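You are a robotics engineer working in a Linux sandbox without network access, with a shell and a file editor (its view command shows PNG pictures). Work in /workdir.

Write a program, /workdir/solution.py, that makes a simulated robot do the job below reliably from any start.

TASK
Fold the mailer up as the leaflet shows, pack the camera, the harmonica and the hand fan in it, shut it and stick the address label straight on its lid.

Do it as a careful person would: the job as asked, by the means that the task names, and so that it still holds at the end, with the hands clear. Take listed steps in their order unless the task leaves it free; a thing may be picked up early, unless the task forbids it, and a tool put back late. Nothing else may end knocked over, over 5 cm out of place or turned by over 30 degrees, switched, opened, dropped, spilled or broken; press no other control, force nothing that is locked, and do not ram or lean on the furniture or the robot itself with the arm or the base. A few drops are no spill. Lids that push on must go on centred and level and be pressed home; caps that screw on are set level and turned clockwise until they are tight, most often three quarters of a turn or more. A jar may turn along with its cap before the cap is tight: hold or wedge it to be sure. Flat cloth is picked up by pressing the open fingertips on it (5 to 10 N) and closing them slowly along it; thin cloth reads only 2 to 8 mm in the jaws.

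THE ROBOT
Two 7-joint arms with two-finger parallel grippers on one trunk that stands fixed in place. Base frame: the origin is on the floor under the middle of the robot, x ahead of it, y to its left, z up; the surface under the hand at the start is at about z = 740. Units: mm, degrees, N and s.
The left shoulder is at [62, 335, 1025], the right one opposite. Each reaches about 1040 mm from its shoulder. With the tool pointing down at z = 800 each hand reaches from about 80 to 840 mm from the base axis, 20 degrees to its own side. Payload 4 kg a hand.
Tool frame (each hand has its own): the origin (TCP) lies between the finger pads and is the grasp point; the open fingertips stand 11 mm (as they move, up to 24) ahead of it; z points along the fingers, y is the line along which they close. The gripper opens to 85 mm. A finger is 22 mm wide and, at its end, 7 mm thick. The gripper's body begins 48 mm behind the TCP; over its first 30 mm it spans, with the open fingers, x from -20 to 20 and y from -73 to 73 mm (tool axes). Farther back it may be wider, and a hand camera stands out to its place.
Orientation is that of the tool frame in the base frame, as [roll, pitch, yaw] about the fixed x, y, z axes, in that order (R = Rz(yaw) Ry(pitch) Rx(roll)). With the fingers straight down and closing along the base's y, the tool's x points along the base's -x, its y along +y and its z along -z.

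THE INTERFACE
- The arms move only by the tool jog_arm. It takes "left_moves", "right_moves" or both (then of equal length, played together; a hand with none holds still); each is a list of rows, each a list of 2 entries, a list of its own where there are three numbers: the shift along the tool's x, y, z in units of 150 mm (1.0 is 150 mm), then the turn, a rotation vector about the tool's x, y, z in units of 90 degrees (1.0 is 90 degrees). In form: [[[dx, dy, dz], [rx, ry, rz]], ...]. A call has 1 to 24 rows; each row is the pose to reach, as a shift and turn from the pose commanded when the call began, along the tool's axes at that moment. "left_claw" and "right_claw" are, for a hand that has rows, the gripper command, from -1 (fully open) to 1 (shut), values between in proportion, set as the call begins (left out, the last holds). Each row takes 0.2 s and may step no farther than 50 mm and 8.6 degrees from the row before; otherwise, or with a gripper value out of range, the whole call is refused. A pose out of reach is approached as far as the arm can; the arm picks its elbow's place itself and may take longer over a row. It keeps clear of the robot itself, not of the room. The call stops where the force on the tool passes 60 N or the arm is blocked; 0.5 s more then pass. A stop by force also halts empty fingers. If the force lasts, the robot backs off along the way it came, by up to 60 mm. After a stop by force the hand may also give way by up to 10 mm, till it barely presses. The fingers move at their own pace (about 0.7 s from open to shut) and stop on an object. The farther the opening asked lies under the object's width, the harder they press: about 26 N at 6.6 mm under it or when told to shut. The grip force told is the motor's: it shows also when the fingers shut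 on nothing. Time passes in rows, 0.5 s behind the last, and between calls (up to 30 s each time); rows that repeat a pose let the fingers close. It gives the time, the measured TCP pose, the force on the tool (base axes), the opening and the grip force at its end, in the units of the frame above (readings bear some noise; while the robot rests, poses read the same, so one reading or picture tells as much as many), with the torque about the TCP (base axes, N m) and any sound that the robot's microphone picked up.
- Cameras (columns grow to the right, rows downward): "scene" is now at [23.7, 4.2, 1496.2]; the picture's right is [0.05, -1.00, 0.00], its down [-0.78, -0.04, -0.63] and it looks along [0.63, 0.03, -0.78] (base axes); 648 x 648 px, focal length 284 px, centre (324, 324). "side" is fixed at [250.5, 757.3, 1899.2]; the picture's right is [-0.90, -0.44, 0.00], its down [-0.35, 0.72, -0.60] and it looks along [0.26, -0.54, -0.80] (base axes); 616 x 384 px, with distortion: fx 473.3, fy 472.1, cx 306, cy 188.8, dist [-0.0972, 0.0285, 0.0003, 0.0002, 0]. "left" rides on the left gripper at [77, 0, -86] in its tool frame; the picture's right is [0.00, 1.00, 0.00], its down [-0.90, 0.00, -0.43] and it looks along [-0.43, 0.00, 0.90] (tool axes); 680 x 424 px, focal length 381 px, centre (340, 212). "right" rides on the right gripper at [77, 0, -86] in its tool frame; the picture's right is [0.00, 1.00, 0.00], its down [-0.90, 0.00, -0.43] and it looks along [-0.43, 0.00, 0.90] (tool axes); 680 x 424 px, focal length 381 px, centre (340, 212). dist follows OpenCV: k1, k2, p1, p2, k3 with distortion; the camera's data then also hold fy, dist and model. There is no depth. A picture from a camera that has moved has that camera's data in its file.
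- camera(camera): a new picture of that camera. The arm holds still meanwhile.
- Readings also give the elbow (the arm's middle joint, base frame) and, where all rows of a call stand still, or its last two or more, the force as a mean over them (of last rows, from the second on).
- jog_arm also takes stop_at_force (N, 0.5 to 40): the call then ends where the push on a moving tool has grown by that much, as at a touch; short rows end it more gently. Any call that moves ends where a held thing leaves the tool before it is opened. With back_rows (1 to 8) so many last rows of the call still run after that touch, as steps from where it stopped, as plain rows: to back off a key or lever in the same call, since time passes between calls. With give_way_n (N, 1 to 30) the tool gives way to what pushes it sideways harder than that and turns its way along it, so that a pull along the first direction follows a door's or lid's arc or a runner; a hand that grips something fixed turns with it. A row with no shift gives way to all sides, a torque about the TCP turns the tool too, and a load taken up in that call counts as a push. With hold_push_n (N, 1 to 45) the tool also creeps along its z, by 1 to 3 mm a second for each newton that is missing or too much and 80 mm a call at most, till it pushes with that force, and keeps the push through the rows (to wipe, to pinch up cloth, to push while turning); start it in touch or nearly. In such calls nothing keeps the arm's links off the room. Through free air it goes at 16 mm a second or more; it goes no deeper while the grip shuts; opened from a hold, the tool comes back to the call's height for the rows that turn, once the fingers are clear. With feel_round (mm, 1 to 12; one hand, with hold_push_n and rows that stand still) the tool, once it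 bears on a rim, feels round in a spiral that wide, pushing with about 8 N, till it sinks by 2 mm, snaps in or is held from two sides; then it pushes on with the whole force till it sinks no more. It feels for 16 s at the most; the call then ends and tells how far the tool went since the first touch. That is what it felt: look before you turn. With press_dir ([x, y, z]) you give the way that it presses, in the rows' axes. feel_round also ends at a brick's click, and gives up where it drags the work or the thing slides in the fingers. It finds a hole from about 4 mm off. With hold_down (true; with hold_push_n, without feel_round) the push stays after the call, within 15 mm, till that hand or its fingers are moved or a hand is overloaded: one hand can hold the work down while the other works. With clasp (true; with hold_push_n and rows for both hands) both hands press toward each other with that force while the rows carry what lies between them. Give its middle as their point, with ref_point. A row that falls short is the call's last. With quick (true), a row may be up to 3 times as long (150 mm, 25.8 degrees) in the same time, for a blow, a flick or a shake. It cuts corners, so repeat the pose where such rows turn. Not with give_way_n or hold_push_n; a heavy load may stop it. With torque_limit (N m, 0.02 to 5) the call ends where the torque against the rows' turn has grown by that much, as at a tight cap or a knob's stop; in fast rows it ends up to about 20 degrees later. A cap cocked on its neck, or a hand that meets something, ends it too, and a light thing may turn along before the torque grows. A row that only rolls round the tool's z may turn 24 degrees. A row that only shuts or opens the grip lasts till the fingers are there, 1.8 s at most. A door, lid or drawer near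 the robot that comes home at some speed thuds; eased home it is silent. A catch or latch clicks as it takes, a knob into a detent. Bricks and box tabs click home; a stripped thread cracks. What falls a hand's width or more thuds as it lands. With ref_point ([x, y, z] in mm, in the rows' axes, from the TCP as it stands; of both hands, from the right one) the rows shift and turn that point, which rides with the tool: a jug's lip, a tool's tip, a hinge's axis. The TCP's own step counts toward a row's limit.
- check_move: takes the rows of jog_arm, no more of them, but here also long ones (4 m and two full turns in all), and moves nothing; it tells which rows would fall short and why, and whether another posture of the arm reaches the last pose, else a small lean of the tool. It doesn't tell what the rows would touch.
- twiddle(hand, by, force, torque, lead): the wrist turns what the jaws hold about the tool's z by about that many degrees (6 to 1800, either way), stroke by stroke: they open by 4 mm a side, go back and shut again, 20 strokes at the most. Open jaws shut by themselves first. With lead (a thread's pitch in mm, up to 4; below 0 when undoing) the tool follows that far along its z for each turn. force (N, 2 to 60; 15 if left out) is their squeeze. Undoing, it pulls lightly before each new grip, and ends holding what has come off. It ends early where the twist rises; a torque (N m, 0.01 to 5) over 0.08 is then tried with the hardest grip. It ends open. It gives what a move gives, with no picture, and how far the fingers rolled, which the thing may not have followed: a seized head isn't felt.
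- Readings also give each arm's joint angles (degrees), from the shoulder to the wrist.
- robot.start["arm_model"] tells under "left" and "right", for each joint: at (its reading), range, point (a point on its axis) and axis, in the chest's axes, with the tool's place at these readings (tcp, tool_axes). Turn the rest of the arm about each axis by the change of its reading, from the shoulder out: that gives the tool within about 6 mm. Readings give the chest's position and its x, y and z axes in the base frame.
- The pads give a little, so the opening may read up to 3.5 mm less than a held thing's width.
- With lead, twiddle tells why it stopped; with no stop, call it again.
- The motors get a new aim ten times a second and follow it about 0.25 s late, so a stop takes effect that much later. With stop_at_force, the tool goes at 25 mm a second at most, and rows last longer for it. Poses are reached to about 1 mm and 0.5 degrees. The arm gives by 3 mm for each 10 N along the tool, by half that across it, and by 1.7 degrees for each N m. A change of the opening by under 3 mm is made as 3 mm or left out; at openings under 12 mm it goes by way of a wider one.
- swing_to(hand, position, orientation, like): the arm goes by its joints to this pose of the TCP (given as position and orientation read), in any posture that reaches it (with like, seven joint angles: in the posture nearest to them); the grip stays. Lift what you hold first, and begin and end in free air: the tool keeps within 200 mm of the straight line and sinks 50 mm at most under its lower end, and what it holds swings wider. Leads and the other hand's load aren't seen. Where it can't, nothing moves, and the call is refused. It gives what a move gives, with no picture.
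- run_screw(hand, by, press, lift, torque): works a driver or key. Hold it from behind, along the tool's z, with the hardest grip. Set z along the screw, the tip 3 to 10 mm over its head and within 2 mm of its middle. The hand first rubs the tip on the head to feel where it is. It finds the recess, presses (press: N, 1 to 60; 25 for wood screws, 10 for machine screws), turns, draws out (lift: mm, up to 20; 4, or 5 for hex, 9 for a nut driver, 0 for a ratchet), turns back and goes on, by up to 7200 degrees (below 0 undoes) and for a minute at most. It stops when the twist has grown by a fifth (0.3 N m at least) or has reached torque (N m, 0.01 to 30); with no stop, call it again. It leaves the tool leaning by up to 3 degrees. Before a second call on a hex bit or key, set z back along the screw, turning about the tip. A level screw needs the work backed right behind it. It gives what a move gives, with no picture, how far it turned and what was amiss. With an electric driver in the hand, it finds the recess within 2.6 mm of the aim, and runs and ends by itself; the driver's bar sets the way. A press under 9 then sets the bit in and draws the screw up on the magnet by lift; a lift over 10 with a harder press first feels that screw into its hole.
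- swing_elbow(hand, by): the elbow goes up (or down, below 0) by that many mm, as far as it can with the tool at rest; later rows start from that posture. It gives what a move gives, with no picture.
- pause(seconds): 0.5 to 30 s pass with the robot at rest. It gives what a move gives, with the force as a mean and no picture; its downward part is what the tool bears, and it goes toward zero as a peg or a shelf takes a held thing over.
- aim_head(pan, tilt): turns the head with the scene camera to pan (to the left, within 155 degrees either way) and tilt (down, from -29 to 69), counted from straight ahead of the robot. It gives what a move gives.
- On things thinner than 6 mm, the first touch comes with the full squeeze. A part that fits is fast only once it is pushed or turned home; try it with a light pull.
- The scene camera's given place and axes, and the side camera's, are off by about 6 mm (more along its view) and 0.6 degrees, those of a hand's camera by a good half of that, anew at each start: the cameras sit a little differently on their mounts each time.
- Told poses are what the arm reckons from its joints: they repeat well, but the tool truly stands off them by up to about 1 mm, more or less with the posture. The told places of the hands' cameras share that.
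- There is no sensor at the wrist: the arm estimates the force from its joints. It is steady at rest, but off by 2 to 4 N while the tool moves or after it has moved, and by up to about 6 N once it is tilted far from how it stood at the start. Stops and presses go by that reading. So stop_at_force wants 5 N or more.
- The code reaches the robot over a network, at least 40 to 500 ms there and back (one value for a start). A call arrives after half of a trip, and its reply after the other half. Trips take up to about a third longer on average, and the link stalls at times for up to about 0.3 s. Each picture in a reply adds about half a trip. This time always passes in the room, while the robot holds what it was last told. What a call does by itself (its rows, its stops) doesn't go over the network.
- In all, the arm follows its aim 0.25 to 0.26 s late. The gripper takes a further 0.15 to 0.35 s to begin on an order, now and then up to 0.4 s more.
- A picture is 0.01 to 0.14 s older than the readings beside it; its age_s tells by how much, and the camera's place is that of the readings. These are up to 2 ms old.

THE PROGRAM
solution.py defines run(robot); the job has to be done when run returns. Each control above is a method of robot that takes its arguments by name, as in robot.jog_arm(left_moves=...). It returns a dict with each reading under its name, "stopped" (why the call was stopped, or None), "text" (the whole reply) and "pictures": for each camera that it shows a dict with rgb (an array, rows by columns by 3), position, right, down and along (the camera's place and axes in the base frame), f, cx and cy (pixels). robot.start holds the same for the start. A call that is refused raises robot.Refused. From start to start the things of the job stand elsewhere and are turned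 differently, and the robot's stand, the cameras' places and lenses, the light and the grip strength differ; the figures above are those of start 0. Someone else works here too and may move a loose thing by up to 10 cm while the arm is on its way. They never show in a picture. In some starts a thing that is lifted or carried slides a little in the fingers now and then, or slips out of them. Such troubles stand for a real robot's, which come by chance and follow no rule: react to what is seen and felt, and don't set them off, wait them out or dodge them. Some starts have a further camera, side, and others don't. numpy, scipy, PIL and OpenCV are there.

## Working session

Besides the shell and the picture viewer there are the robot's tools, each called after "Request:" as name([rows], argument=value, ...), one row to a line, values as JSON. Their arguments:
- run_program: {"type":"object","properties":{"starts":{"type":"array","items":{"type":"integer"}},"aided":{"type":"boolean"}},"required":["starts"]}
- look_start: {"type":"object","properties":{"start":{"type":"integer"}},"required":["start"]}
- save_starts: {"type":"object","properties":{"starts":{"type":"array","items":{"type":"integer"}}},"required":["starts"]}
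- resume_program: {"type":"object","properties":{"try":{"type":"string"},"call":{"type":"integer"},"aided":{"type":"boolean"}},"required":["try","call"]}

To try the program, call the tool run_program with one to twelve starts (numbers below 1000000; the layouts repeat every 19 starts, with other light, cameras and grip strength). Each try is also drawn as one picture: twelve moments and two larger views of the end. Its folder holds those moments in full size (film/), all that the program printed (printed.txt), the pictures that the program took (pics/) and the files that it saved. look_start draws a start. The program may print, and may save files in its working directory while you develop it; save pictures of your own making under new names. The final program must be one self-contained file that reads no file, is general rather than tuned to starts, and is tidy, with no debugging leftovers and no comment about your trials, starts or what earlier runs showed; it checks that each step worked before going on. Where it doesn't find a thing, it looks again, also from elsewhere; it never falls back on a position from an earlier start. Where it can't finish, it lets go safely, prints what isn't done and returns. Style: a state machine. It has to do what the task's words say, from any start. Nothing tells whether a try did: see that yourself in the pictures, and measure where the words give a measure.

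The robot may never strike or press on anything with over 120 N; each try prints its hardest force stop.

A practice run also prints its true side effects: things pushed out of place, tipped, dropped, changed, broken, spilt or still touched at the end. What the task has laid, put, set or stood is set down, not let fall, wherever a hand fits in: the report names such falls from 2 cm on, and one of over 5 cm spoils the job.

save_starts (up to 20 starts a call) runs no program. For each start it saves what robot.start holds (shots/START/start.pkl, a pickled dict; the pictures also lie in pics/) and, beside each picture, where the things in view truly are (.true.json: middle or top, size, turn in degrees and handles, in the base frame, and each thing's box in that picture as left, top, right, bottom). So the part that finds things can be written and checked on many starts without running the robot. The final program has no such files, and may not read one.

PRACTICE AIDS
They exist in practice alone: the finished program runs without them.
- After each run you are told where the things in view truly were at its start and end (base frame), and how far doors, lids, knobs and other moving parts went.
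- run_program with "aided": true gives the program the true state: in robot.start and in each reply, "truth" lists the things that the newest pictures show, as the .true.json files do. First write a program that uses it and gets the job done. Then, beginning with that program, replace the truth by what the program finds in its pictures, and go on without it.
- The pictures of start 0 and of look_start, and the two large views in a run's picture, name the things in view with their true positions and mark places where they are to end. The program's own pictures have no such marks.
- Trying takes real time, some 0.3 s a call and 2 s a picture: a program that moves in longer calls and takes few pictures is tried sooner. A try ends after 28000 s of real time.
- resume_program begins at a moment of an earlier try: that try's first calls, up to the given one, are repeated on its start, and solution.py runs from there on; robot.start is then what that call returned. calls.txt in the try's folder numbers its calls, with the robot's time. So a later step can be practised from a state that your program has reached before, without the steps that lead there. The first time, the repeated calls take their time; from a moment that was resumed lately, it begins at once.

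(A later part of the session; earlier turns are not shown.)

```bash
cd /workdir; cat src/e_job.py
```

```text
# ---------------------------------------------------------------------------------------------------- the job

# Where each item goes in the box: u, v, the yaw of its length, and the items that it lies on.
PACKING = {"camera": (4, 25, 0, ()), "harmonica": (4, -35, 0, ()), "hand fan": (-8, 0, 90, ("camera", "harmonica"))}
# The v at which the fingers fit round an item that has fallen into the box.
REGRIP = {"camera": 10, "harmonica": -46, "hand fan": 0}


def require(condition, complaint):
    if not condition:
        raise Trouble(complaint)


class Job:
    """What is known of the things, and the action of each state."""

    def __init__(self, robot):
        self.arms = Arms(robot)
        self.eyes = Eyes(self.arms)
        self.mailer = self.label = self.spot = self.bare = self.grasp = self.hold = None
        self.items = {}
        self.locked = {}
        self.rolled, self.brought = set(), set()
        self.holding = {}

    # ---- looking and holding

    def box(self, side=LEFT):
        return Frame.of(self.mailer, side)

    def park(self, *sides, height=150):
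        """Takes hands to their places beside the mailer, from where their cameras see it."""
        arms, x, y = self.arms, self.mailer["x"], self.mailer["y"]
        goals = {side: Frame(x, y, 0, side).pose((-25, 215, 300), 0, 40, 90) for side in sides}
        away = {side: goal for side, goal in goals.items() if np.linalg.norm(goal[0] - arms.aim[side][0]) > 30}
        try:
            arms.travel(away, height, dict.fromkeys(away, 0))
            tangled = list(filter(arms.wound_up, away))
        except OutOfReach:
            tangled = list(away)
        for side in tangled:
            arms.unwind(side)
            arms.travel({side: goals[side]}, 300)

    def look(self, expected=None, hands=None):
        """Brings the mailer's place up to date, and the angles of creases that were worked since the last look."""
        expected = expected or {}
        hands = [side for side in HAND if side not in self.holding] if hands is None else hands
        self.park(*hands)
        views = [self.eyes.view(camera) for camera in ("scene", *(HAND[side] for side in hands))]
        self.mailer, _ = self.eyes.follow(views, {**self.mailer, **expected}, list(expected))
        self.mailer.update(self.locked)

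    def pinch(self, side, what):
        width = self.arms.grip(side, 0)
        self.holding[side] = what
        require(1.5 < width < 5.5, f"the {what} is not in the fingers")

    def let_go(self, side, opening=45, distance=70):
        if self.holding.pop(side, None):
            self.arms.grip(side, opening)
            self.arms.back_off(side, distance)

    def hold_front(self, side, lean=15):
        """Pinches the front wall upright with that hand, which keeps the mailer from sliding."""
        if self.holding.get(side) == "front wall":
            return
        if self.holding.get(-side) == "front wall":
            self.let_go(-side)
            self.look()
        box, v, angle = self.box(side), 55 - (lean - 15) * 0.3, self.mailer["front"]
        self.arms.travel({side: pinch_front(box, v, angle, -10, lean)}, 110, {side: 40})
        self.arms.go(side, pinch_front(box, v, angle, 27, lean), step=15)
        self.pinch(side, "front wall")
        self.arms.go(side, pinch_front(box, v, 90, 27, lean), step=12, swing=5)
        self.mailer["front"] = 90.0

    def press(self, side, u, v, yaw, lean, toward, depth=8, drag=(0, 0, 0)):
        """Holds the flat mailer down with the fingertips, and takes the sideways strain out of the arm."""
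        arms, box = self.arms, self.box(side)
        above, near, down = (box.pose((u, v, z), yaw, lean, toward) for z in (40, 12, -depth))
        arms.travel({side: above}, 100, {side: 0})
        arms.go(side, near, down, step=6)
        strain = (arms.force(side) - box.way(drag)) * [1, 1, 0]
        arms.go(side, (down[0] + 0.5 * strain, down[1]), step=4)
        self.holding[side] = "base"

    def release(self, side):
        self.holding.pop(side)
        self.arms.lift(side, 25, step=12)
        self.arms.back_off(side, 50)

    def slide(self, side, spot):
        """Slides the mailer by the pinched front wall."""
        held = self.arms.aim[side]
        there = carried(held, self.mailer, spot)
        self.arms.go(side, raised(held, 3), raised(there, 3), there, step=12, swing=3)
        self.mailer.update(spot)

    # ---- getting ready

    def search(self, find, sides, last=None):
        """Looks over the table with the hands' cameras, first where a thing was last seen, till it is found."""
        for side in sides:
            places = [(x, side * y) for y in (330, 120, 520) for x in (540, 750, 400)]
            for x, y in ([(last["x"], last["y"])] if last else []) + places:
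                self.arms.travel({side: watching(side, (x, y, 0), 20 * side, 440)}, 300, {side: 85})
                thing = find(self.table_view(side))
                if thing:
                    return thing
            self.arms.travel({side: aside(side)}, 300)
        return None

    def table_view(self, side):
        """A view from that hand in which the mailer is not taken for an item."""
        view = self.eyes.view(HAND[side])
        if self.mailer:
            view.hide(self.eyes.silhouette(view, mailer_shape(self.mailer)))
        return view

    def survey(self):
        """Finds the mailer, calibrates the cameras on it, and finds the label and the items."""
        arms, eyes = self.arms, self.eyes
        for side in (RIGHT, LEFT):
            if arms.wound_up(side):
                arms.unwind(side)
            arms.travel({side: aside(side)}, 300)
        views = [eyes.view("scene")]
        mailer = eyes.find_blank(views[0]) or self.search(eyes.find_blank, HAND)
        require(mailer, "the mailer was not found")
        x, y, _ = Frame.of(mailer).place((60, 0, 0))
        for point, yaw, toward in (((60, 200, 320), 170, 130), ((-60, 200, 320), 10, 90)):
            goals = {side: Frame(min(x, 560), y, 0, side).pose(point, yaw, 35, toward) for side in HAND}
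            arms.travel(goals, 300, dict.fromkeys(HAND, 0))
            views += [eyes.view(HAND[side]) for side in HAND]
        self.mailer, found = eyes.calibrate(views, mailer)
        require(found > 0.4, "the views of the mailer do not agree")
        self.label = eyes.find_label(views[0]) or self.search(eyes.find_label, [LEFT])
        require(self.label, "the label was not found")
        self.search(self.spy_items, [RIGHT])
        parts = [item_shape(item)[0] for item in self.items.values()]
        self.bare = eyes.bare_table(views[0], parts + mailer_shape(self.mailer))

    def spy_items(self, view):
        """Notes the items that a view shows, and tells whether all are known."""
        found = {name: self.eyes.find_item(view, name) for name in ITEMS if name not in self.items}
        self.items.update({name: item for name, item in found.items() if item})
        return len(self.items) == len(ITEMS)

    def make_room(self):
        """Picks the spot to fold the mailer on, and sets aside the items that are in its way."""
        self.spot = choose_spot(self.bare, self.mailer, self.label, self.items)
        for name in in_the_way(self.items, self.mailer, self.spot):
            self.pick(name)
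            self.set_aside(name, self.spot, 35)

    # ---- folding the box

    def raise_front(self):
        """Scoops up the front wall, slides the mailer to its spot by it, and creases it."""
        arms, side = self.arms, sliding_hand(self.mailer)
        if self.mailer["front"] > 55:
            self.hold_front(side, lean=0)
        else:
            self.gather_front(side)
        self.park(-side)
        self.slide(side, self.spot)
        self.look({"front": 90.0})
        require(apart(self.mailer, self.spot) < 25, "the mailer did not follow the hand")
        box, held = self.box(side), arms.aim[side]
        angles = [*range(97, 133, 7), *range(124, 67, -8)]
        arms.go(side, *(box.swung(held, (-64, 0, CARD / 2), (0, angle - 90, 0)) for angle in angles))
        self.mailer["front"] = 68.0

    def gather_front(self, side):
        """Gets a finger under the front wall and leads it up into the jaws, while the other hand holds the base."""
        arms = self.arms
        for _ in range(3):
            box, toward = self.box(side), 90 - max(0, -side * self.mailer["yaw"])
            arms.travel({-side: box.mirrored(-side).pose((35, -20, 40), toward + 90, 42, toward),
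                         side: under_front(box, 0, 73, 6.5, height=45)}, 120, {side: 38, -side: 0})
            seen = self.mailer["front"] < 10 and self.eyes.find_blank(self.eyes.view("scene"))
            if not seen or apart(seen, self.mailer) < 6:
                break
            self.mailer = seen
            self.look()
        self.press(-side, 35, -20, toward + 90, 42, toward, depth=9, drag=(4, 0, 0))
        angle = self.mailer["front"]
        if angle < 10:
            arms.go(side, *(under_front(box, 0, 73, 6.5, height=height) for height in (6, -4)), step=6)
            arms.go(side, under_front(box, 0, 60, 6.5, height=-4), *(under_front(box, a, 60, 6.5) for a in (0, 6)),
                    step=3)
            scoop = ((14, 59, 7), (22, 58, 9), (30, 58, 11), (38, 58, 12), (46, 59, 12))
            arms.go(side, *(under_front(box, *key) for key in scoop), step=5)
            arms.go(side, under_front(box, 34, 70, 12), under_front(box, 26, 80, 12), step=15)
            angle = 17
        arms.grip(side, 60)
        lead = [(angle - 2, 76, 12)] + [(a, np.interp(a, [25, 55], [61, 65]), np.interp(a, [30, 55], [12, 3]))
                                        for a in np.linspace(angle - 2, 55, 5)]
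        arms.go(side, *(under_front(box, *key, 60, 15) for key in lead), pinch_front(box, 35, 90), step=6)
        self.pinch(side, "front wall")
        self.mailer["front"] = 90.0
        self.release(-side)
        arms.back_off(-side, 100)

    def raise_back(self):
        """Tips the mailer to get a finger under the lid, and bends the back wall up by the lid."""
        arms = self.arms
        angle = max(17, self.mailer["back"] - 8)
        if angle == 17:
            self.hold_front(LEFT, lean=0)
            box, held = self.box(), arms.aim[LEFT]
            tipped = [box.swung(held, (0, 247, 0), (-roll, 0, 0)) for roll in (5, 10, 14)]
            arms.go(LEFT, *tipped, step=15)
            arms.travel({RIGHT: backed(behind_lid(self.box(RIGHT), angle), 85)}, 120, {RIGHT: 0})
            arms.go(RIGHT, behind_lid(self.box(RIGHT), angle), step=20)
            arms.go(LEFT, *tipped[1::-1], held, step=12)
            self.let_go(LEFT, 40)
            self.press(LEFT, -10, 20, 0, 22, 140)
            self.look({"back": 17.0}, hands=[])
            box = self.box(RIGHT)
            arms.go(RIGHT, *(behind_lid(box, a) for a in [*range(24, 105, 8), *range(98, 25, -8)]))
            self.release(LEFT)
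            angle = 26
        else:
            self.let_go(LEFT)
            arms.travel({RIGHT: behind_lid(self.box(RIGHT), angle, 200)}, 120, {RIGHT: 0})
            arms.go(RIGHT, behind_lid(self.box(RIGHT), angle), step=20)
        self.press(LEFT, -5, 182, 25, 35, 90)
        self.look({"back": angle + 15}, hands=[])
        box = self.box(RIGHT)
        arms.go(RIGHT, *(behind_lid(box, a) for a in [*np.arange(angle + 6, 105, 8), *np.linspace(110, 142, 6)]))
        arms.wait(2.5)
        arms.go(RIGHT, *(behind_lid(box, a) for a in range(134, 49, -6)), behind_lid(box, 48, 200))
        self.release(LEFT)
        self.look({"back": 65.0, "front": 68.0})
        require(self.mailer["back"] > 55, "the back wall does not stay up")

    def set_front(self):
        """Bends the front wall far over, so that it springs back to upright."""
        arms = self.arms
        side = RIGHT if arm_span(RIGHT, behind_front(self.box(RIGHT), 50, 62)) > 252 else LEFT
        self.press(-side, 28, 0, 0, 40, 95)
        self.look(hands=[])
        box = self.box(side)
        start = min(50, self.mailer["front"] - 15)
        arms.travel({side: box.pose((-90, 190, 130), 180, 10, 120)}, 130, {side: 0})
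        arms.travel({side: behind_front(box, start, 62)}, 130)
        arms.go(side, *(behind_front(box, angle) for angle in [*np.arange(start + 12, 143, 8), *range(145, 175, 3)]))
        arms.wait(2)
        arms.go(side, *(behind_front(box, angle) for angle in range(166, 75, -6)), behind_front(box, 76, 110))
        self.release(-side)
        arms.travel({side: box.pose((-40, 260, 150), 120, 30, 90)}, 150)
        self.look({"front": 90.0, ("front_ear", LEFT): -40.0, ("front_ear", RIGHT): -40.0})
        require(self.mailer["front"] > 78, "the front wall does not stay up")

    def fold_ears(self, side):
        """Folds that side's two ears far over, so that they spring back to square."""
        arms = self.arms
        self.hold_front(-side)
        box, wall = self.box(side), self.mailer["back"]
        if self.mailer["back_ear", side] < 60:
            arms.travel({side: backed(behind_back_ear(box, wall, 0, 18), 45)}, 150, {side: 0})
            arms.go(side, behind_back_ear(box, wall, 0, 18), step=20)
            arms.go(side, *(behind_back_ear(box, wall, angle) for angle in [*range(0, 151, 10), *range(138, 50, -12)]),
                    behind_back_ear(box, wall, 54, 25))
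        if self.mailer["front_ear", side] < 60:
            arms.travel({side: behind_front_ear(box, -60)}, 100, {side: 0})
            arms.go(side, *(behind_front_ear(box, angle) for angle in range(-50, 171, 11)))
            arms.wait(2)
            arms.go(side, *(behind_front_ear(box, angle) for angle in range(160, 60, -10)))
            arms.lift(side, 70)
        self.look({("back_ear", side): 80.0, ("front_ear", side): 90.0})
        require(min(self.mailer["back_ear", side], self.mailer["front_ear", side]) > 60, "an ear does not stay in")

    def raise_side(self, side):
        """Tips the mailer to get a finger under that side's wall, and bends it up."""
        arms = self.arms
        if side in self.rolled or self.mailer["outer", side] > 28:
            return
        self.hold_front(-side)
        box, held = self.box(side), arms.aim[-side]
        pivot = 247 if self.mailer["outer", -side] < 15 else 104
        roll = math.degrees(math.asin(118 / (pivot + 247)))
        end = (pivot + 247) * cos(roll) - pivot
        tipped = [box.swung(held, (0, -pivot, 0), (roll * share, 0, 0)) for share in (0.25, 0.5, 0.75, 1)]
        arms.travel({side: box.pose((0, end + 50, 140), 90, 55, 90)}, 150, {side: 0})
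        arms.go(-side, *tipped, step=15, swing=4)
        arms.go(side, box.pose((0, end + 22, 76), 90, 55, 90), box.pose((0, end - 22, 60), 90, 55, 90), step=20)
        arms.move({-side: [*tipped[2::-1], held], side: [behind_side(box, 35)]}, step=8, swing=3)
        arms.go(side, *(behind_side(box, angle) for angle in range(40, 91, 5)))
        arms.wait(1)
        arms.go(side, *(behind_side(box, angle) for angle in range(82, 33, -8)))
< truncated lines 294-524 >
...[name][2], floor=floor)

    def retrieve(self, name):
        """Gets an item that fell in or beside the box on the open table, where it can be gripped afresh."""
        if self.clear_wall(name) or not self.pick_inside(name):
            return
        gate, *above, _ = self.way_in(name)
        self.arms.lift(RIGHT, 50, carrying=True)
        self.arms.go(RIGHT, *above[::-1], gate, carrying=True)
        self.grasp = raised(gate, -105)
        self.note_place(name, PACKING[name][0] - 20, -250, 0)
        self.set_aside(name, self.mailer, 105)

    def pack(self, name):
        arms = self.arms
        if name in self.brought:
            self.retrieve(name)
        self.pick(name)
        self.brought.discard(name)
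        gate, *above, place = self.way_in(name)
        arms.lift(RIGHT, 50, carrying=True)
        arms.travel({RIGHT: gate}, 80, carrying=True)
        self.brought.add(name)
        arms.go(RIGHT, *above, carrying=True)
        self.set_down(name, place, 9)
        self.note_place(name, *PACKING[name][:2], self.floor_for(name))
        arms.go(RIGHT, *above[::-1], gate)
        self.look()

    # ---- shutting

    def hold_flap(self, side):
        """Pinches the tuck flap, stands the lid upright by it and presses the box on the table."""
        if self.holding.get(side) == "tuck flap":
            return
        arms = self.arms
        if -side in self.holding:
            self.let_go(-side, 60)
            self.park(-side, height=300)
            self.look({"lid": -8.0})
        box, lid, flap = self.box(side), self.mailer["lid"], self.mailer["flap"]
        arms.travel({side: pinch_flap(box, lid, flap, depth=-15)}, 300, {side: 70})
        arms.go(side, pinch_flap(box, lid, flap), step=15)
        self.pinch(side, "tuck flap")
        arms.go(side, *(pinch_flap(box, lid * share, flap * share) for share in np.linspace(1, 0, 4)))
        for _ in range(4):
            arms.lift(side, -2)
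            if arms.force(side)[2] > 8:
                break
        self.mailer.update(lid=0.0, flap=0.0)

    def fold_wing(self, side):
        """Folds that side's wing far over, so that it springs back to square."""
        arms = self.arms
        self.hold_flap(-side)
        box = self.box(side)

        def push(angle, gap=0):
            spot = outside("wing", 208, 137, back=90, wing=angle)
            return box.touch(spot, 25, 60, np.interp(angle, [40, 165], [85, 125]), gap)

        arms.travel({side: backed(push(0, 16), 45)}, 150, {side: 0})
        arms.go(side, push(0, 16), step=20)
        arms.go(side, *(push(angle) for angle in range(0, 171, 10)))
        arms.wait(2)
        arms.go(side, *(push(angle) for angle in range(160, 60, -10)))
        arms.back_off(side, 80)
        self.look({("wing", side): 95.0})
        require(self.mailer["wing", side] > 84, "a wing does not stay in")

    def fold_flap(self):
        side = next(iter(self.holding), RIGHT)
        self.hold_flap(side)
        box = self.box(side)
        self.arms.go(side, *(pinch_flap(box, -flap / 4, flap) for flap in [*range(0, 101, 10), *range(90, 45, -10)]))
        self.let_go(side, 40, distance=50)
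        self.arms.go(side, *(pinch_flap(box, -flap / 4, flap, depth=-35) for flap in range(50, -1, -10)))
        self.park(side, height=300)
        self.look({"flap": 45.0, "lid": -10.0})
        require(self.mailer["flap"] > 25, "the tuck flap does not stay folded")

    def shut_lid(self):
        """The open left hand spans flap and lid and leads them in, against a right finger behind the back wall."""
        arms, box, opening = self.arms, self.box(), 68
        near_tip = (0, opening / 2, tip_reach(opening))
        lid, flap = self.mailer["lid"], self.mailer["flap"]

        def stop(gap):
            return self.box(RIGHT).touch(outside("back", 112, 0, back=90), 90, 60, 62, gap)

        def span(lid, flap, radius=47, gap=0):
            spot, normal = outside("flap", 257.3 + radius, 0, back=90, lid=lid, flap=flap)
            spot = spot + gap * normal
            on_lid, lid_normal = outside("lid", 200, 0, back=90, lid=lid)
            far_tips = {lean: spot + opening * np.array([cos(lean), 0, sin(lean)]) for lean in range(40)}
            clear = (lean for lean, tip in far_tips.items() if (tip - on_lid) @ lid_normal > 0)
            return box.pose(spot, 90, next(clear, 0) if lid > 35 else 0, 180, near_tip)

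        def on_top(z, u=-75):
            return box.pose((u, 0, z), 90, 0, 180, near_tip)

        arms.travel({RIGHT: backed(stop(25), 170)}, 120, {RIGHT: 0})
        arms.go(RIGHT, stop(25))
        arms.travel({LEFT: span(lid, flap, 40, 25)}, 290, {LEFT: opening})
        arms.go(LEFT, span(lid, flap, 40), step=10)
        arms.go(LEFT, *(span(*key) for key in np.linspace((lid, flap, 40), (25, 62, 45), 9)))
        arms.go(RIGHT, stop(6), stop(-1), step=6)
        arms.go(LEFT, *(span(*key) for key in np.linspace((25, 62), (45, 95), 9)))
        arms.go(LEFT, *(span(*key) for key in np.linspace((45, 95), (52, 115), 6)))
        arms.go(LEFT, span(56, 114), span(60, 112), span(64, 110))
        arms.go(LEFT, span(68, 107, 39), span(72, 104, 31), span(76, 101, 23))
        arms.go(LEFT, on_top(88, -70), on_top(80), on_top(70), step=3)
        arms.move({LEFT: [on_top(90)], RIGHT: [stop(25)]}, step=4)
        arms.move({LEFT: [on_top(180)], RIGHT: [backed(stop(25), 150)]})
        self.look({"lid": 90.0, "flap": 90.0})
        require(self.mailer["lid"] > 79 and self.mailer["flap"] > 70, "the lid does not stay shut")
        self.mailer.update(lid=90.0, flap=90.0)

    # ---- labelling

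    def peel_label(self):
        """Pinches a corner of the label's free edge, folds it up and peels the label off its feeder from there."""
        arms, eyes = self.arms, self.eyes
        if LEFT in self.holding:
            return
        for _ in range(4):
            above = watching(LEFT, (self.label["x"], self.label["y"], FEEDER_TOP), 20, 250)
            arms.travel({LEFT: above}, 200, {LEFT: 85})
            seen = eyes.find_label(eyes.view("left")) or self.search(eyes.find_label, [LEFT], self.label)
            require(seen, "the label was not found")
            moved, self.label = apart(seen, self.label), seen
            if moved < 15:
                break
        feeder = Frame.of(self.label)
        require(np.linalg.norm(feeder.origin - self.box().origin) > 160, "the label is not on its feeder")
        slant, steepest = peeling_angles(feeder)
        for depth in (19, 14, 9):
            along = LABEL[0] / 2 - depth + 11 * sin(slant)
            astride = pinch_tab(feeder, (-along - 1, 24, FEEDER_TOP + 1), 12, slant)
            arms.travel({LEFT: backed(astride, 55)}, 170 if depth == 19 else 0, {LEFT: 22})
            if not arms.go(LEFT, astride, step=12, stop_at_force=7):
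                break
        else:
            raise Trouble("the fingers met the feeder")
        arms.grip(LEFT, 0)
        require(self.has("label"), "the label is not in the fingers")
        self.holding[LEFT], self.grasp, self.hold = "label", astride, {"along": along, "across": 24.0, "slant": slant}

        def at(middle, tab):
            back, up = (30 * part(middle) + (along - 15) * part(tab) for part in (cos, sin))
            return pinch_tab(feeder, (15 - back, 24, FEEDER_TOP + up), min(tab, steepest), slant)

        arms.go(LEFT, *(at(0, tab) for tab in range(20, 91, 10)), carrying=True)
        arms.go(LEFT, *(at(middle, 90) for middle in (5, 10, 20, 35, 50, 65)), step=3, carrying=True)
        arms.go(LEFT, raised(at(65, 90), 65), step=3, carrying=True)
        require(self.has("label"), "the label slipped from the fingers")

    def on_label(self, height):
        """The edges of the spread right fingertips over the far part of the label, leaning away from the left hand."""
        return self.box(RIGHT).pose((34, 15, LID_TOP + height), 0, 20, 0, (-11, 0, tip_reach(44)))

    def see_label(self, cameras, flat):
        """Where the label lies on the lid, going by so much of its length from its far edge."""
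        views = [self.eyes.view(camera) for camera in cameras]
        label = {"flat": flat, **{name: self.mailer[name] for name in ("x", "y", "yaw")}}
        label, found = self.eyes.fit(views, "label on card", label_shape, label, {"x": 15, "y": 15, "yaw": 8})
        require(found > 0.3, "the label is not seen on the lid")
        return label

    def lay_label(self):
        """Lays the label's far half on the lid, turns it till it lies straight there, and holds it down."""
        arms, box, hold = self.arms, self.box(), self.hold

        def leaning(slack, angle, slope):
            """The label leans on its far edge at an angle and sags by some slack, with the pinched part at a slope."""
            chord = hold["along"] + LABEL[0] / 2 - slack
            point = (LABEL[0] / 2 - chord * cos(angle), hold["across"], LID_TOP + chord * sin(angle))
            return pinch_tab(box, point, slope, hold["slant"])

        self.park(RIGHT)
        arms.go(LEFT, pinch_tab(box, (10, 24, 200), 90, hold["slant"]), step=25, carrying=True)
        arms.go(LEFT, raised(leaning(0, 63, 56), 25), step=15, carrying=True)
        keys = ((-2, 63, 56), (-1, 52, 60), (3, 44, 72), (9, 38, 82), (17, 30, 90))
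        arms.go(LEFT, *(leaning(*key) for key in keys), step=3)
        for _ in range(4):
            label = self.see_label(["right"], 24)
            if abs(label["yaw"] - self.mailer["yaw"]) < 1 and apart(label, self.mailer) < 7:
                break
            arms.go(LEFT, carried(arms.aim[LEFT], label, self.mailer), step=3, swing=2)
        arms.travel({RIGHT: self.on_label(35)}, 150, {RIGHT: 44})
        arms.go(RIGHT, self.on_label(14), self.on_label(-10), step=4)
        require(arms.force(RIGHT)[2] > 6, "the label is not held down")

    def press_label(self):
        """Lets the label slide off the fingers lengthwise and presses it down all over."""
        arms = self.arms
        if self.holding.pop(LEFT, None):
            arms.grip(LEFT, 12)
            arms.shift(LEFT, self.box().way((-35, 0, 0)), step=4)
            arms.back_off(LEFT, 60, step=20)
            self.park(LEFT, height=200)
            arms.lift(RIGHT, 35, step=10)
        self.look({"lid": 90.0})
        label = Frame.of(self.see_label(CAMERAS, LABEL[0]))
        arms.travel({RIGHT: label.pose((34, 0, LID_TOP + 30))}, 120, {RIGHT: 0})
        for u in (34, 12, -12, -34):
            depth = 6 + (34 - u) / 30
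            heights = (12, 2, -depth, -depth, -depth, 12)
            for row in ((0, 21, 42), (-21, -42)):
                arms.go(RIGHT, *(label.pose((u, v, LID_TOP + height)) for v in row for height in heights))
        arms.lift(RIGHT, 60)
        self.look({"lid": 90.0})
        require(self.mailer["lid"] > 79, "the lid does not stay shut")
        require(abs(self.see_label(CAMERAS, LABEL[0])["yaw"] - self.mailer["yaw"]) < 6, "the label is not straight")

    # ---- trouble

    def put_back(self, side, name):
        """Takes an item or the label back to where it was picked up."""
        self.arms.travel({side: raised(self.grasp, 35)}, 115 if name in ITEMS else 200, carrying=True)
        if name in ITEMS:
            self.set_down(name, self.grasp, 30)
        else:
            self.arms.go(side, raised(self.grasp, 5), step=10)

    def recover(self, for_good):
        """Lets go, draws the hands clear and looks at the mailer anew. The label is kept for another try."""
        arms = self.arms
        arms.aim = {side: arms.pose(side) for side in HAND}
        for side in HAND:
            held = self.holding.pop(side, "base")
            if held in (*ITEMS, "label") and self.has(held):
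                if held == "label" and not for_good:
                    self.holding[side] = held
                    arms.lift(side, 50, step=10)
                    continue
                self.put_back(side, held)
            if held != "base":
                arms.grip(side, min(85, arms.opening(side) + 30))
            arms.back_off(side, 70, step=20)
        for side in HAND:
            if side not in self.holding:
                arms.unwind(side)
        if self.mailer:
            self.look({name: self.mailer[name] for name in FOLDS if name not in self.locked})


# Each state's action, what it is applied to, and the state that follows once its check is passed.
STATES = {
    "find the things": (Job.survey, (), "make room"),
    "make room": (Job.make_room, (), "raise the front wall"),
    "raise the front wall": (Job.raise_front, (), "raise the back wall"),
    "raise the back wall": (Job.raise_back, (), "set the front wall upright"),
    "set the front wall upright": (Job.set_front, (), "fold the right ears in"),
    "fold the right ears in": (Job.fold_ears, (RIGHT,), "fold the left ears in"),
    "fold the left ears in": (Job.fold_ears, (LEFT,), "raise the left wall"),
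    "raise the left wall": (Job.raise_side, (LEFT,), "raise the right wall"),
    "raise the right wall": (Job.raise_side, (RIGHT,), "lock the left wall"),
    "lock the left wall": (Job.lock_side, (LEFT,), "lock the right wall"),
    "lock the right wall": (Job.lock_side, (RIGHT,), "press the walls home"),
    "press the walls home": (Job.seat_walls, (), "pack the camera"),
    "pack the camera": (Job.pack, ("camera",), "pack the harmonica"),
    "pack the harmonica": (Job.pack, ("harmonica",), "pack the hand fan"),
    "pack the hand fan": (Job.pack, ("hand fan",), "fold the right wing"),
    "fold the right wing": (Job.fold_wing, (RIGHT,), "fold the left wing"),
    "fold the left wing": (Job.fold_wing, (LEFT,), "fold the tuck flap"),
    "fold the tuck flap": (Job.fold_flap, (), "shut the lid"),
    "shut the lid": (Job.shut_lid, (), "peel the label"),
    "peel the label": (Job.peel_label, (), "lay the label on"),
    "lay the label on": (Job.lay_label, (), "press the label down"),
    "press the label down": (Job.press_label, (), None),
}
# The state to go back to after trouble, where that is not the same one.
FALLBACKS = {"lock the left wall": "raise the left wall", "lock the right wall": "raise the right wall",
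             "lay the label on": "peel the label"}
TRIES = 4


def run(robot):
    job, state, failures = Job(robot), next(iter(STATES)), Counter()
    while state:
        action, arguments, following = STATES[state]
        try:
            action(job, *arguments)
            state = following
        except Trouble as trouble:
            failures[state] += 1
            for_good = failures[state] == TRIES
            for _ in range(2):
                with suppress(Trouble):
                    job.recover(for_good)
                    break
            if for_good:
                undone = list(STATES)[list(STATES).index(state):]
                print(f"Stopped because {trouble}. Not done: {', '.join(undone)}.")
                return
            state = FALLBACKS.get(state, state)
```

View /workdir/v/a.png

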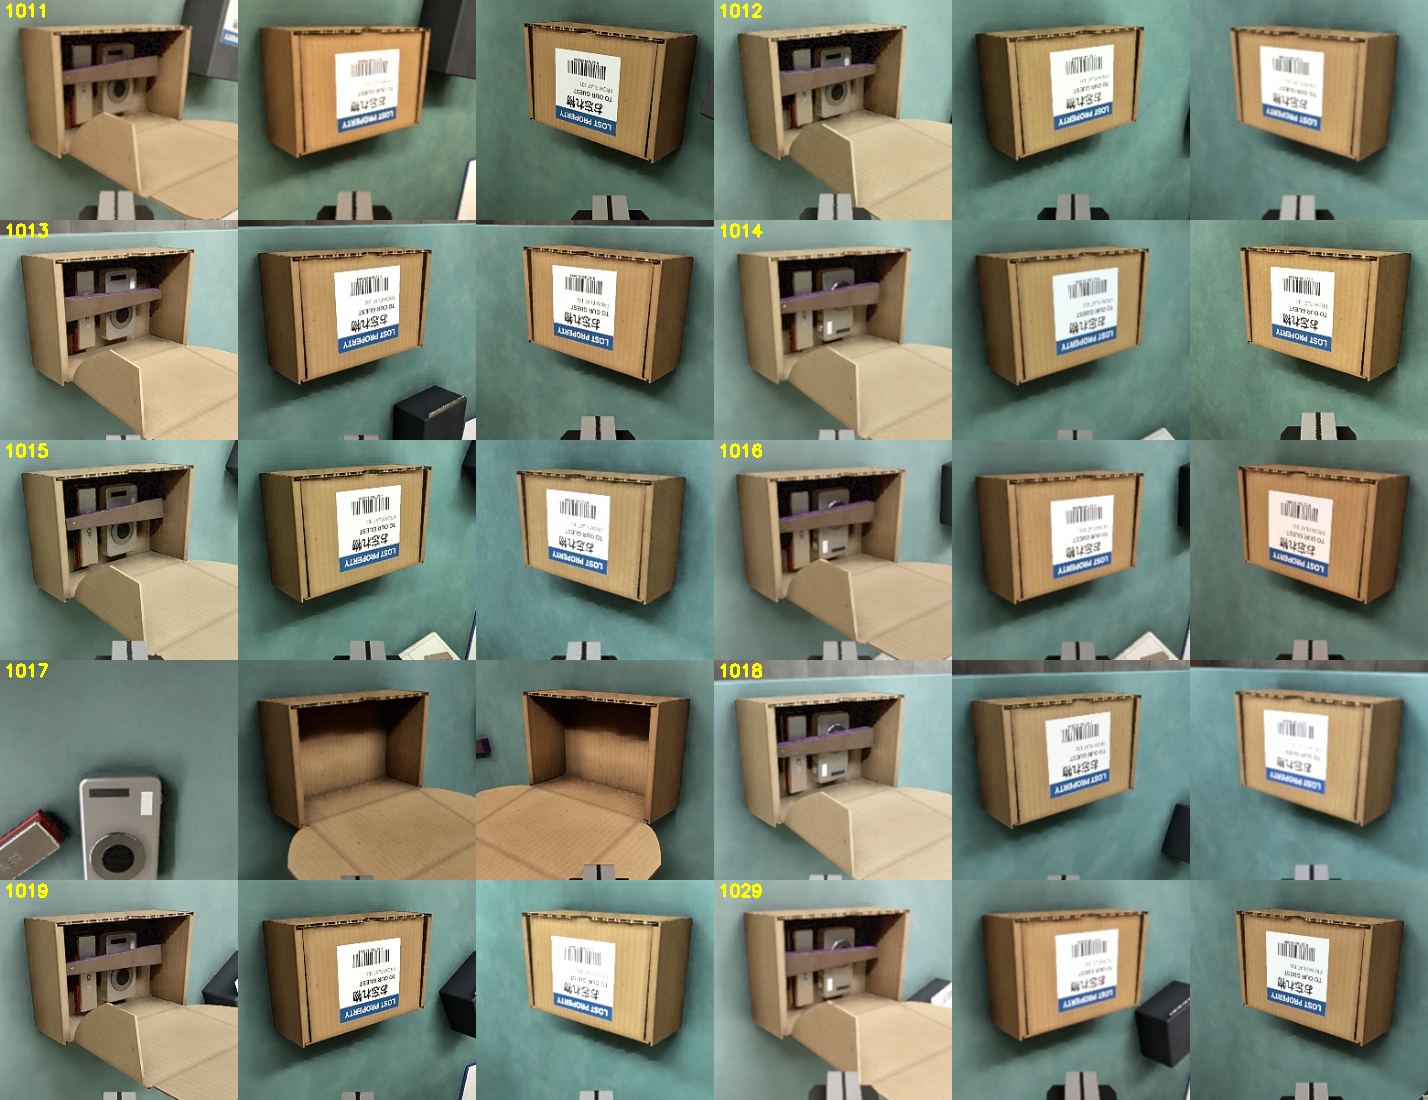

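```bash
cd /workdir; sed -n 290,530p src/e_job.py
```

```text
        arms.move({-side: [*tipped[2::-1], held], side: [behind_side(box, 35)]}, step=8, swing=3)
        arms.go(side, *(behind_side(box, angle) for angle in range(40, 91, 5)))
        arms.wait(1)
        arms.go(side, *(behind_side(box, angle) for angle in range(82, 33, -8)))
        arms.back_off(side, 60)
        self.look({("outer", side): 44.0})
        require(self.mailer["outer", side] > 36, "a side wall does not stay up")

    def hold_lid(self, side):
        """Pinches the lid and pulls the back wall upright by it, pressing the mailer on the table."""
        arms = self.arms
        self.hold_front(-side)
        box, wall = self.box(side), self.mailer["back"]
        resting = {"back": wall, "lid": self.mailer["lid"]}

        def held(angle, sink=0):
            return raised(pinch_lid(box, back=angle, lid=min(0, 82 - angle)), -sink)

        arms.travel({side: pinch_lid(box, -25, **resting)}, 200, {side: 60})
        arms.go(side, pinch_lid(box, **resting), step=15)
        self.pinch(side, "lid")
        arms.go(side, *(held(angle) for angle in np.linspace(wall, 96, 7)))
        for sink in range(4, 13, 2):
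            arms.go(side, held(96, sink))
            if arms.force(side)[2] > 18:
                break
        self.mailer.update(back=87.0, lid=-5.0)
        self.let_go(-side)

    def lock_side(self, side):
        """Rolls that side's inner wall in till its tabs click home; the first while the back wall is held upright."""
        arms = self.arms
        if ("inner", side) in self.locked:
            return
        if ("inner", -side) not in self.locked:
            self.hold_lid(-side)
        else:
            self.hold_front(-side, lean=38)
            if self.holding.get(side) == "lid":
                angles = (-20, -27, -34, -41, -34, -26, -20)
                arms.go(side, *(pinch_lid(self.box(side), back=90, lid=angle) for angle in angles))
                self.let_go(side, 60)
        self.look({"lid": -12.0, "back": 90.0})
        self.roll_in(side)
        wall = {(panel, side): 90.0 for panel in ("outer", "top", "inner")}
        self.look(wall)
        require(min(self.mailer[crease] for crease in wall) > 70, "an inner wall is not locked")
        self.locked.update({**wall, ("front_ear", side): 90.0, ("back_ear", side): 90.0})
        self.mailer.update(self.locked)

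    def roll_in(self, side):
        arms, box = self.arms, self.box(side)

        def behind(bend):
            v = 179.2 + np.interp(bend, [0, 90], [49, 46])
            spot = outside("inner", -20, v, outer=91, top=bend / 2, inner=bend / 2)
            lean, toward = np.interp(bend, [20, 60], [17, 8]), np.interp(bend, [20, 60], [115, 180])
            return box.pose(spot[0], 0, lean, toward, (0, -35.3, tip_reach(56)))

        def astride(opening, rock, depth):
            lean, toward = math.hypot(8, rock), 180 + math.degrees(math.atan2(rock, 8))
            return box.pose((-20, 105, 70), 0, lean, toward, (0, opening / 2, tip_reach(opening) - depth))

        def spanning(bend, outer):
            """The pose and the opening with one finger on the inner wall's face and the other outside, at that v."""
            radius = np.interp(bend, [0, 90], [42, 33])
            v, z = 96.3 - radius * cos(bend) - 1.5 * sin(bend), 72.1 - radius * sin(bend) + 1.5 * cos(bend)
            return box.pose((-20, v, z), 0, 8, 180, (0, (v - outer) / 2, tip_reach(outer - v))), outer - v

        if side in self.rolled:
            pose, opening = spanning(14, 112)
            way = [box.swung(box.swung(pose, (-20, 0, 60), (0, tilt / 3, 0)), (0, 103.2, 0), (-tilt, 0, 0))
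                   for tilt in range(56, -1, -7)]
            arms.travel({side: backed(way[0], 60)}, 150, {side: opening})
            arms.go(side, *way, step=10)
        else:
            start = behind_side(box, np.clip(self.mailer["outer", side] - 9, 10, 33))
            arms.travel({side: backed(start, 50)}, 150, {side: 0})
            arms.go(side, start, step=25)
            arms.go(side, *(behind_side(box, angle) for angle in range(40, 91, 5)),
                    *(behind_side(box, 90, yaw) for yaw in range(82, -1, -8)))
            arms.grip(side, 56)
            arms.go(side, *(behind(bend) for bend in range(30, 91, 10)), step=8)
            self.rolled.add(side)
        self.mailer.update({("outer", side): 50.0, ("top", side): 50.0, ("inner", side): 30.0})
        for pose, opening in map(spanning, (14, 28, 40, 52), (112, 107, 105.5, 105.5)):
            arms.go(side, pose, grip=opening, step=4)
            require(arms.force(side)[2] < 22, "an inner wall jams")
        arms.go(side, astride(39, 5, 40), grip=39, step=4, swing=3)
        arms.go(side, astride(28, 5, 38), grip=28, step=1)
        clicks = arms.clicks
        for opening, pull in ((18, 6), (14, 2), (14, 2)):
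            if self.holding[-side] == "lid":
                arms.shift(-side, box.way((-pull, 0, 0)), step=3)
            arms.go(side, astride(opening, 5, 35), grip=opening, step=1)
            arms.go(side, astride(opening, 24, 26), step=1.5, swing=2)
            arms.go(side, astride(opening, opening - 11, 40), step=1, swing=1.3)
            if arms.clicks >= clicks + 2:
                break
        arms.grip(side, 40)
        arms.back_off(side, 70)

    def seat_walls(self):
        """Squares the box to the robot and presses the tops of both side walls home."""
        arms = self.arms
        self.hold_front(LEFT)
        self.slide(LEFT, closing_spot(self.spot, self.label))
        self.let_go(LEFT)
        self.look()
        for side in HAND:
            above, near, down = (self.box(side).pose((0, 99, z), 0, 0, 90) for z in (120, 76, 61))
            arms.travel({side: above}, 120, {side: 0})
            arms.go(side, near, step=20)
            arms.go(side, down, step=4)
            require(arms.force(side)[2] > 10, "a side wall was not pressed home")
            arms.go(side, above)
            self.park(side)
        self.locked.update(front=90.0, back=90.0)
        self.look({"lid": -15.0})

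    # ---- packing

    def pick(self, name):
        """Grips an item on the table with the right hand, following it if it is moved."""
        arms, eyes = self.arms, self.eyes
        item = self.items.get(name)
        for _ in range(6):
            item = item or self.search(lambda view: eyes.find_item(view, name), [RIGHT], self.items.get(name))
            require(item, f"the {name} was not found")
            arms.travel({RIGHT: watching(RIGHT, (item["x"], item["y"], 0), gripping_yaw(item), 260)}, 110, {RIGHT: 85})
            self.items[name], item = item, eyes.find_item(self.table_view(RIGHT), name, item)
            if item and apart(item, self.items[name], 180) < 15:
                self.items[name], self.grasp = item, gripping(item, gripping_yaw(item))
                arms.go(RIGHT, raised(self.grasp, 65), raised(self.grasp, 40), grip=min(85, item["width"] + 38))
                if eyes.likeness(self.table_view(RIGHT), item) > 0.45:
                    break
        else:
            raise Trouble(f"the {name} does not stay where it was seen")
        self.take(name)

    def see_fallen(self, name, v):
        """Looks straight down for an item, from so far to the left: into the box, or on the table to its right."""
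        box = self.box(RIGHT)
        length, width, middle, floor = (124, 190, 0, self.floor_for(name)) if abs(v) < 95 else (200, 210, 215, 0)
        self.arms.travel({RIGHT: box.pose((-10, -v, 0), 90, 25, 90, LENS + 280 * SIGHT)}, 140, {RIGHT: 85})
        others = [item_shape(item)[0] for other, item in self.items.items() if other != name]
        area = box.place(cuboid(length, width, 0, 0) + [0, middle, 0])
        return self.eyes.find_fallen(self.eyes.view("right"), name, area, floor, box.yaw + PACKING[name][2], others)

    def drag(self, item, shift):
        """Presses the right fingertips on an item's top and drags it along, a little farther as the arm gives."""
        arms, yaw = self.arms, wrap(item["yaw"] + 225, 180) - 135
        above, below = (ROOM.pose((item["x"], item["y"], z), yaw, 8, azimuth(shift)) for z in (90, 5))
        arms.travel({RIGHT: above}, 110, {RIGHT: 0})
        require(arms.go(RIGHT, below, step=5, stop_at_force=6), "the fingers met nothing to drag")
        arms.shift(RIGHT, shift * (1 + 4 / np.linalg.norm(shift)), step=6, hold_push_n=8)
        arms.lift(RIGHT, 30, step=10)

    def pick_inside(self, name):
        """Grips an item that fell into the box, once the fingers fit round it, and tells whether there was one."""
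        box, (u, _, yaw, _), v = self.box(), PACKING[name], REGRIP[name]
        place = Frame(*box.place((u, v, 0))[:2], box.yaw + yaw)
        for _ in range(5):
            item = self.see_fallen(name, v)
            if not item:
                return False
            along, across, _ = place.local(Frame.of(item).origin)
            if abs(across) < 5 and abs(along) < 25:
                upright = raised(gripping(item, wrap(item["yaw"] + yaw, 180) - yaw), abs(v) / 20)
                self.items[name], self.grasp = item, box.swung(upright, (u, v, item["floor"] + 8), (v / 6, 0, 0))
                self.arms.travel({RIGHT: backed(self.grasp, 30)}, 110, {RIGHT: item["width"] + 14})
                self.take(name)
                return True
            self.drag(item, place.way((np.clip(along, -10, 10) - along, -across, 0)))
        raise Trouble(f"the {name} does not come to its place in the box")

    def clear_wall(self, name):
        """Tells whether an item lies to the right of the box, and drags it to where the fingers fit round it."""
        item = self.see_fallen(name, -190)
        if item:
            nearest = self.box().local(item_shape(item)[0])[:, 1].max()
            distance = max(0, nearest + 175)
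            if distance > 10:
                self.drag(item, self.box().way((0, -distance, 0)))
            self.items[name] = {**item, "y": item["y"] - distance}
        return bool(item)

    def take(self, name):
        arms, item = self.arms, self.items[name]
        require(not arms.go(RIGHT, self.grasp, step=10, stop_at_force=14), f"the fingers came down on the {name}")
        width = arms.grip(RIGHT, 0)
        item.update(min(ITEMS[name], key=lambda size: abs(size["width"] - width)), taper=item["taper"])
        self.holding[RIGHT] = name
        require(self.has(name), f"the {name} is not in the fingers")

    def has(self, name):
        """Whether the fingers stand as far apart as that item is wide, or the label thick."""
        if name == "label":
            return 0.15 < self.arms.opening(LEFT) < 1.5
        return abs(self.arms.opening(RIGHT) - self.items[name]["width"]) < 6

    def set_down(self, name, pose, margin):
        """Lowers an item till it bears, at about that pose, and opens the fingers by a margin."""
        arms = self.arms
        arms.go(RIGHT, raised(pose, 14), step=20, carrying=True)
        arms.go(RIGHT, raised(pose, -6), step=4, carrying=True, stop_at_force=7)
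        require(self.has(name), f"the {name} slipped from the fingers")
        require(arms.pose(RIGHT)[0][2] < pose[0][2] + 8, f"the {name} does not go all the way down")
        arms.grip(RIGHT, arms.opening(RIGHT) + margin)
        self.holding.pop(RIGHT, None)

    def floor_for(self, name):
        return CARD + max((self.items[other]["height"] for other in PACKING[name][3]), default=0)

    def set_aside(self, name, spot, height):
        """Carries the held item at a height to a free place on the table."""
        item, grasp = self.items[name], self.grasp
        x, y = free_place(self.bare, self.mailer, spot, self.items, name)
        goal = grasp[0] + [x - item["x"], y - item["y"], 0], grasp[1]
        self.arms.go(RIGHT, raised(grasp, height), raised(goal, height), step=25, carrying=True)
        self.set_down(name, goal, 30)
        self.arms.lift(RIGHT, 100)
        item.update(x=x, y=y)

    def way_in(self, name):
        """The poses that take the held item in over the right wall, in front of the lid's wing, and to its place."""
        box, item, (position, axes), (u, v, yaw, _) = self.box(RIGHT), self.items[name], self.grasp, PACKING[name]
        reach, lean = tip_reach(item["width"]), math.degrees(math.atan2(axes[2, 0], -axes[2, 2]))
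        clearance = position[2] + reach * axes[2, 2] - TABLE - item["floor"]
        points = [(u - 20, 250, 105), (u - 10, -v, 105), (u, -v, 80), (u, -v, self.floor_for(name))]
        return [box.pose(np.add(point, clearance * UP), yaw, lean, yaw, (0, 0, reach)) for point in points]

    def note_place(self, name, u, v, floor):
        x, y, _ = self.box().place((u, v, 0))
        self.items[name].update(x=x, y=y, yaw=self.mailer["yaw"] + PACKING[name][2], floor=floor)

    def retrieve(self, name):
        """Gets an item that fell in or beside the box on the open table, where it can be gripped afresh."""
        if self.clear_wall(name) or not self.pick_inside(name):
            return
        gate, *above, _ = self.way_in(name)
```

View /workdir/runs/124_start1017/film.png

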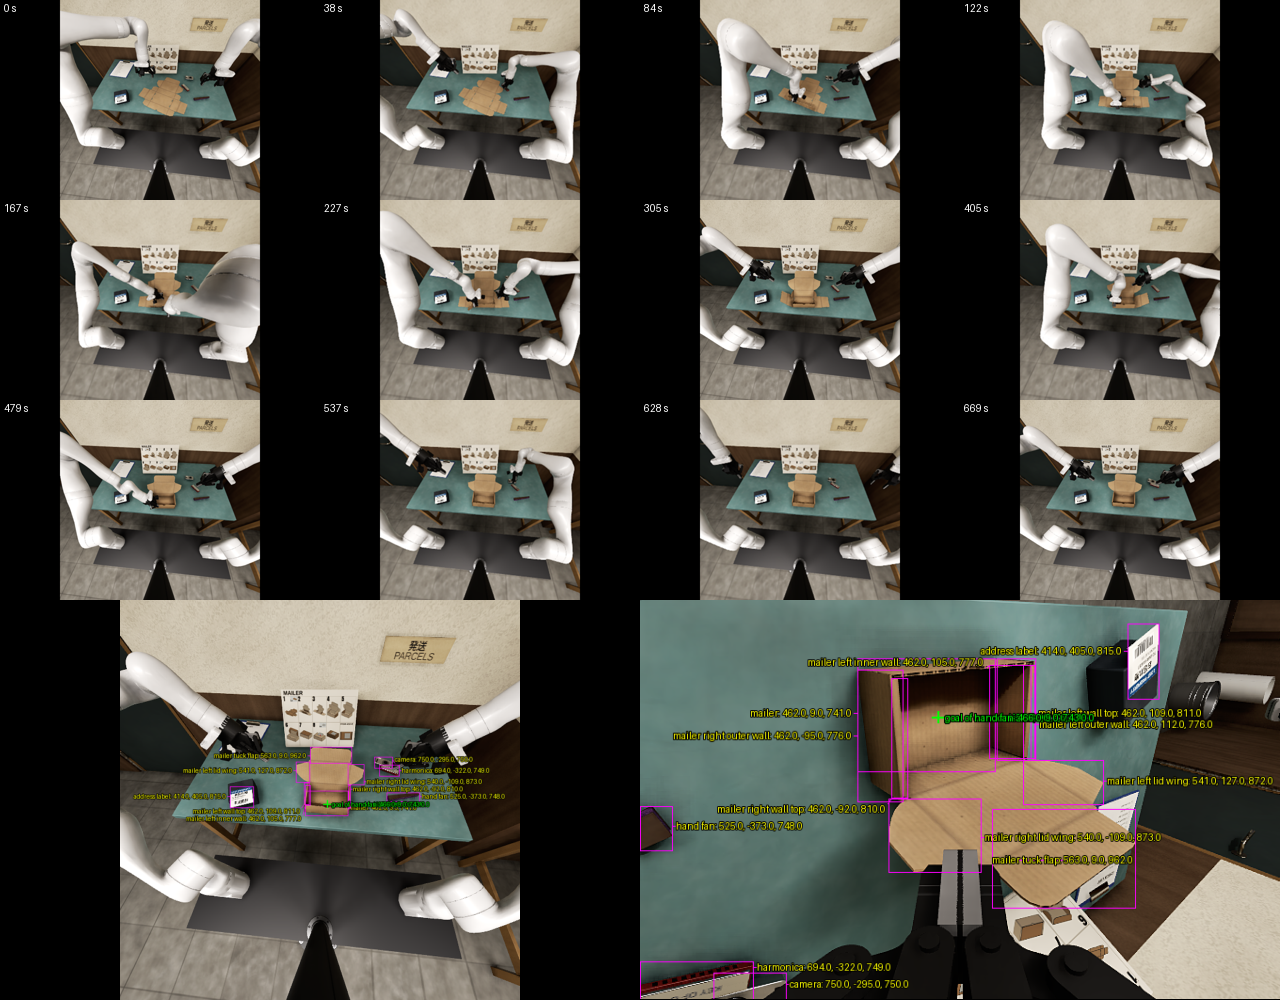

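```bash
cd /workdir; ls runs/124_start1017/ runs/124_start1017/pics | tail -70; tail -110 runs/124_start1017/calls.txt | cut -c1-200
```

```text
229_left.json
229_left.png
238_scene.json
238_scene.png
239_right.json
239_right.png
260_scene.json
260_scene.png
261_right.json
261_right.png
266_scene.json
266_scene.png
267_left.json
267_left.png
268_right.json
268_right.png
279_scene.json
279_scene.png
280_left.json
280_left.png
281_right.json
281_right.png
283_right.json
283_right.png
285_right.json
285_right.png
287_right.json
287_right.png
289_right.json
289_right.png
291_right.json
291_right.png
307_scene.json
307_scene.png
308_left.json
308_left.png
309_right.json
309_right.png
311_right.json
311_right.png
313_right.json
313_right.png
315_right.json
315_right.png
331_scene.json
331_scene.png
332_left.json
332_left.png
333_right.json
333_right.png
335_right.json
335_right.png
337_right.json
337_right.png
353_scene.json
353_scene.png
354_left.json
354_left.png
355_right.json
355_right.png
357_right.json
357_right.png
359_right.json
359_right.png
372_scene.json
372_scene.png
373_left.json
373_left.png
374_right.json
374_right.png
228 482.2 s jog_arm
229 483.8 s jog_arm
230 485.1 s jog_arm
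231 488.6 s jog_arm
232 488.9 s camera
233 489.4 s camera
234 489.9 s camera
235 492.9 s jog_arm
236 494.3 s jog_arm
237 495.9 s jog_arm
238 497.3 s jog_arm
239 499.6 s jog_arm
240 502.0 s jog_arm
241 503.4 s jog_arm
242 505.0 s jog_arm
243 506.3 s jog_arm
244 508.8 s jog_arm
245 509.1 s camera
246 509.5 s camera
247 509.9 s camera
248 515.5 s jog_arm
249 515.8 s camera
250 517.5 s jog_arm
251 517.8 s camera
252 519.5 s jog_arm
253 519.8 s camera
254 521.7 s jog_arm
255 521.9 s camera
256 523.5 s jog_arm
257 523.8 s camera
258 526.3 s jog_arm
259 532.1 s jog_arm
260 534.5 s jog_arm
261 536.7 s jog_arm
262 538.3 s jog_arm
263 539.5 s jog_arm
264 542.6 s jog_arm
265 543.9 s swing_to
266 545.3 s jog_arm
267 547.4 s jog_arm
268 550.7 s jog_arm
269 552.3 s swing_to
270 553.7 s jog_arm
271 556.7 s jog_arm
272 557.0 s camera
273 557.4 s camera
274 557.9 s camera
275 563.8 s jog_arm
276 564.1 s camera
277 565.8 s jog_arm
278 566.0 s camera
279 567.6 s jog_arm
280 567.9 s camera
281 570.4 s jog_arm
282 572.2 s jog_arm
283 574.0 s jog_arm
284 576.8 s jog_arm
285 578.3 s jog_arm
286 579.4 s jog_arm
287 581.8 s jog_arm
288 582.8 s swing_to
289 584.2 s jog_arm
290 586.0 s jog_arm
291 589.5 s jog_arm
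292 591.2 s swing_to
293 592.6 s jog_arm
294 595.7 s jog_arm
295 596.0 s camera
296 596.4 s camera
297 596.9 s camera
298 603.0 s jog_arm
299 603.3 s camera
300 604.8 s jog_arm
301 605.1 s camera
302 607.8 s jog_arm
303 609.8 s jog_arm
304 612.1 s jog_arm
305 615.1 s jog_arm
306 616.6 s jog_arm
307 617.6 s jog_arm
308 620.0 s jog_arm
309 621.2 s swing_to
310 623.3 s jog_arm
311 624.9 s jog_arm
312 628.3 s jog_arm
313 629.9 s swing_to
314 631.5 s jog_arm
315 634.7 s jog_arm
316 635.0 s camera
317 635.5 s camera
318 635.9 s camera
319 641.7 s jog_arm
320 642.0 s camera
321 643.7 s jog_arm
322 644.0 s camera
323 646.7 s jog_arm
324 648.3 s jog_arm
325 650.0 s jog_arm
326 651.5 s jog_arm
327 653.9 s jog_arm
328 655.0 s swing_to
329 656.4 s jog_arm
330 657.7 s jog_arm
331 661.4 s jog_arm
332 663.3 s swing_to
333 664.7 s jog_arm
334 667.5 s jog_arm
335 667.7 s camera
336 668.1 s camera
337 668.6 s camera
```

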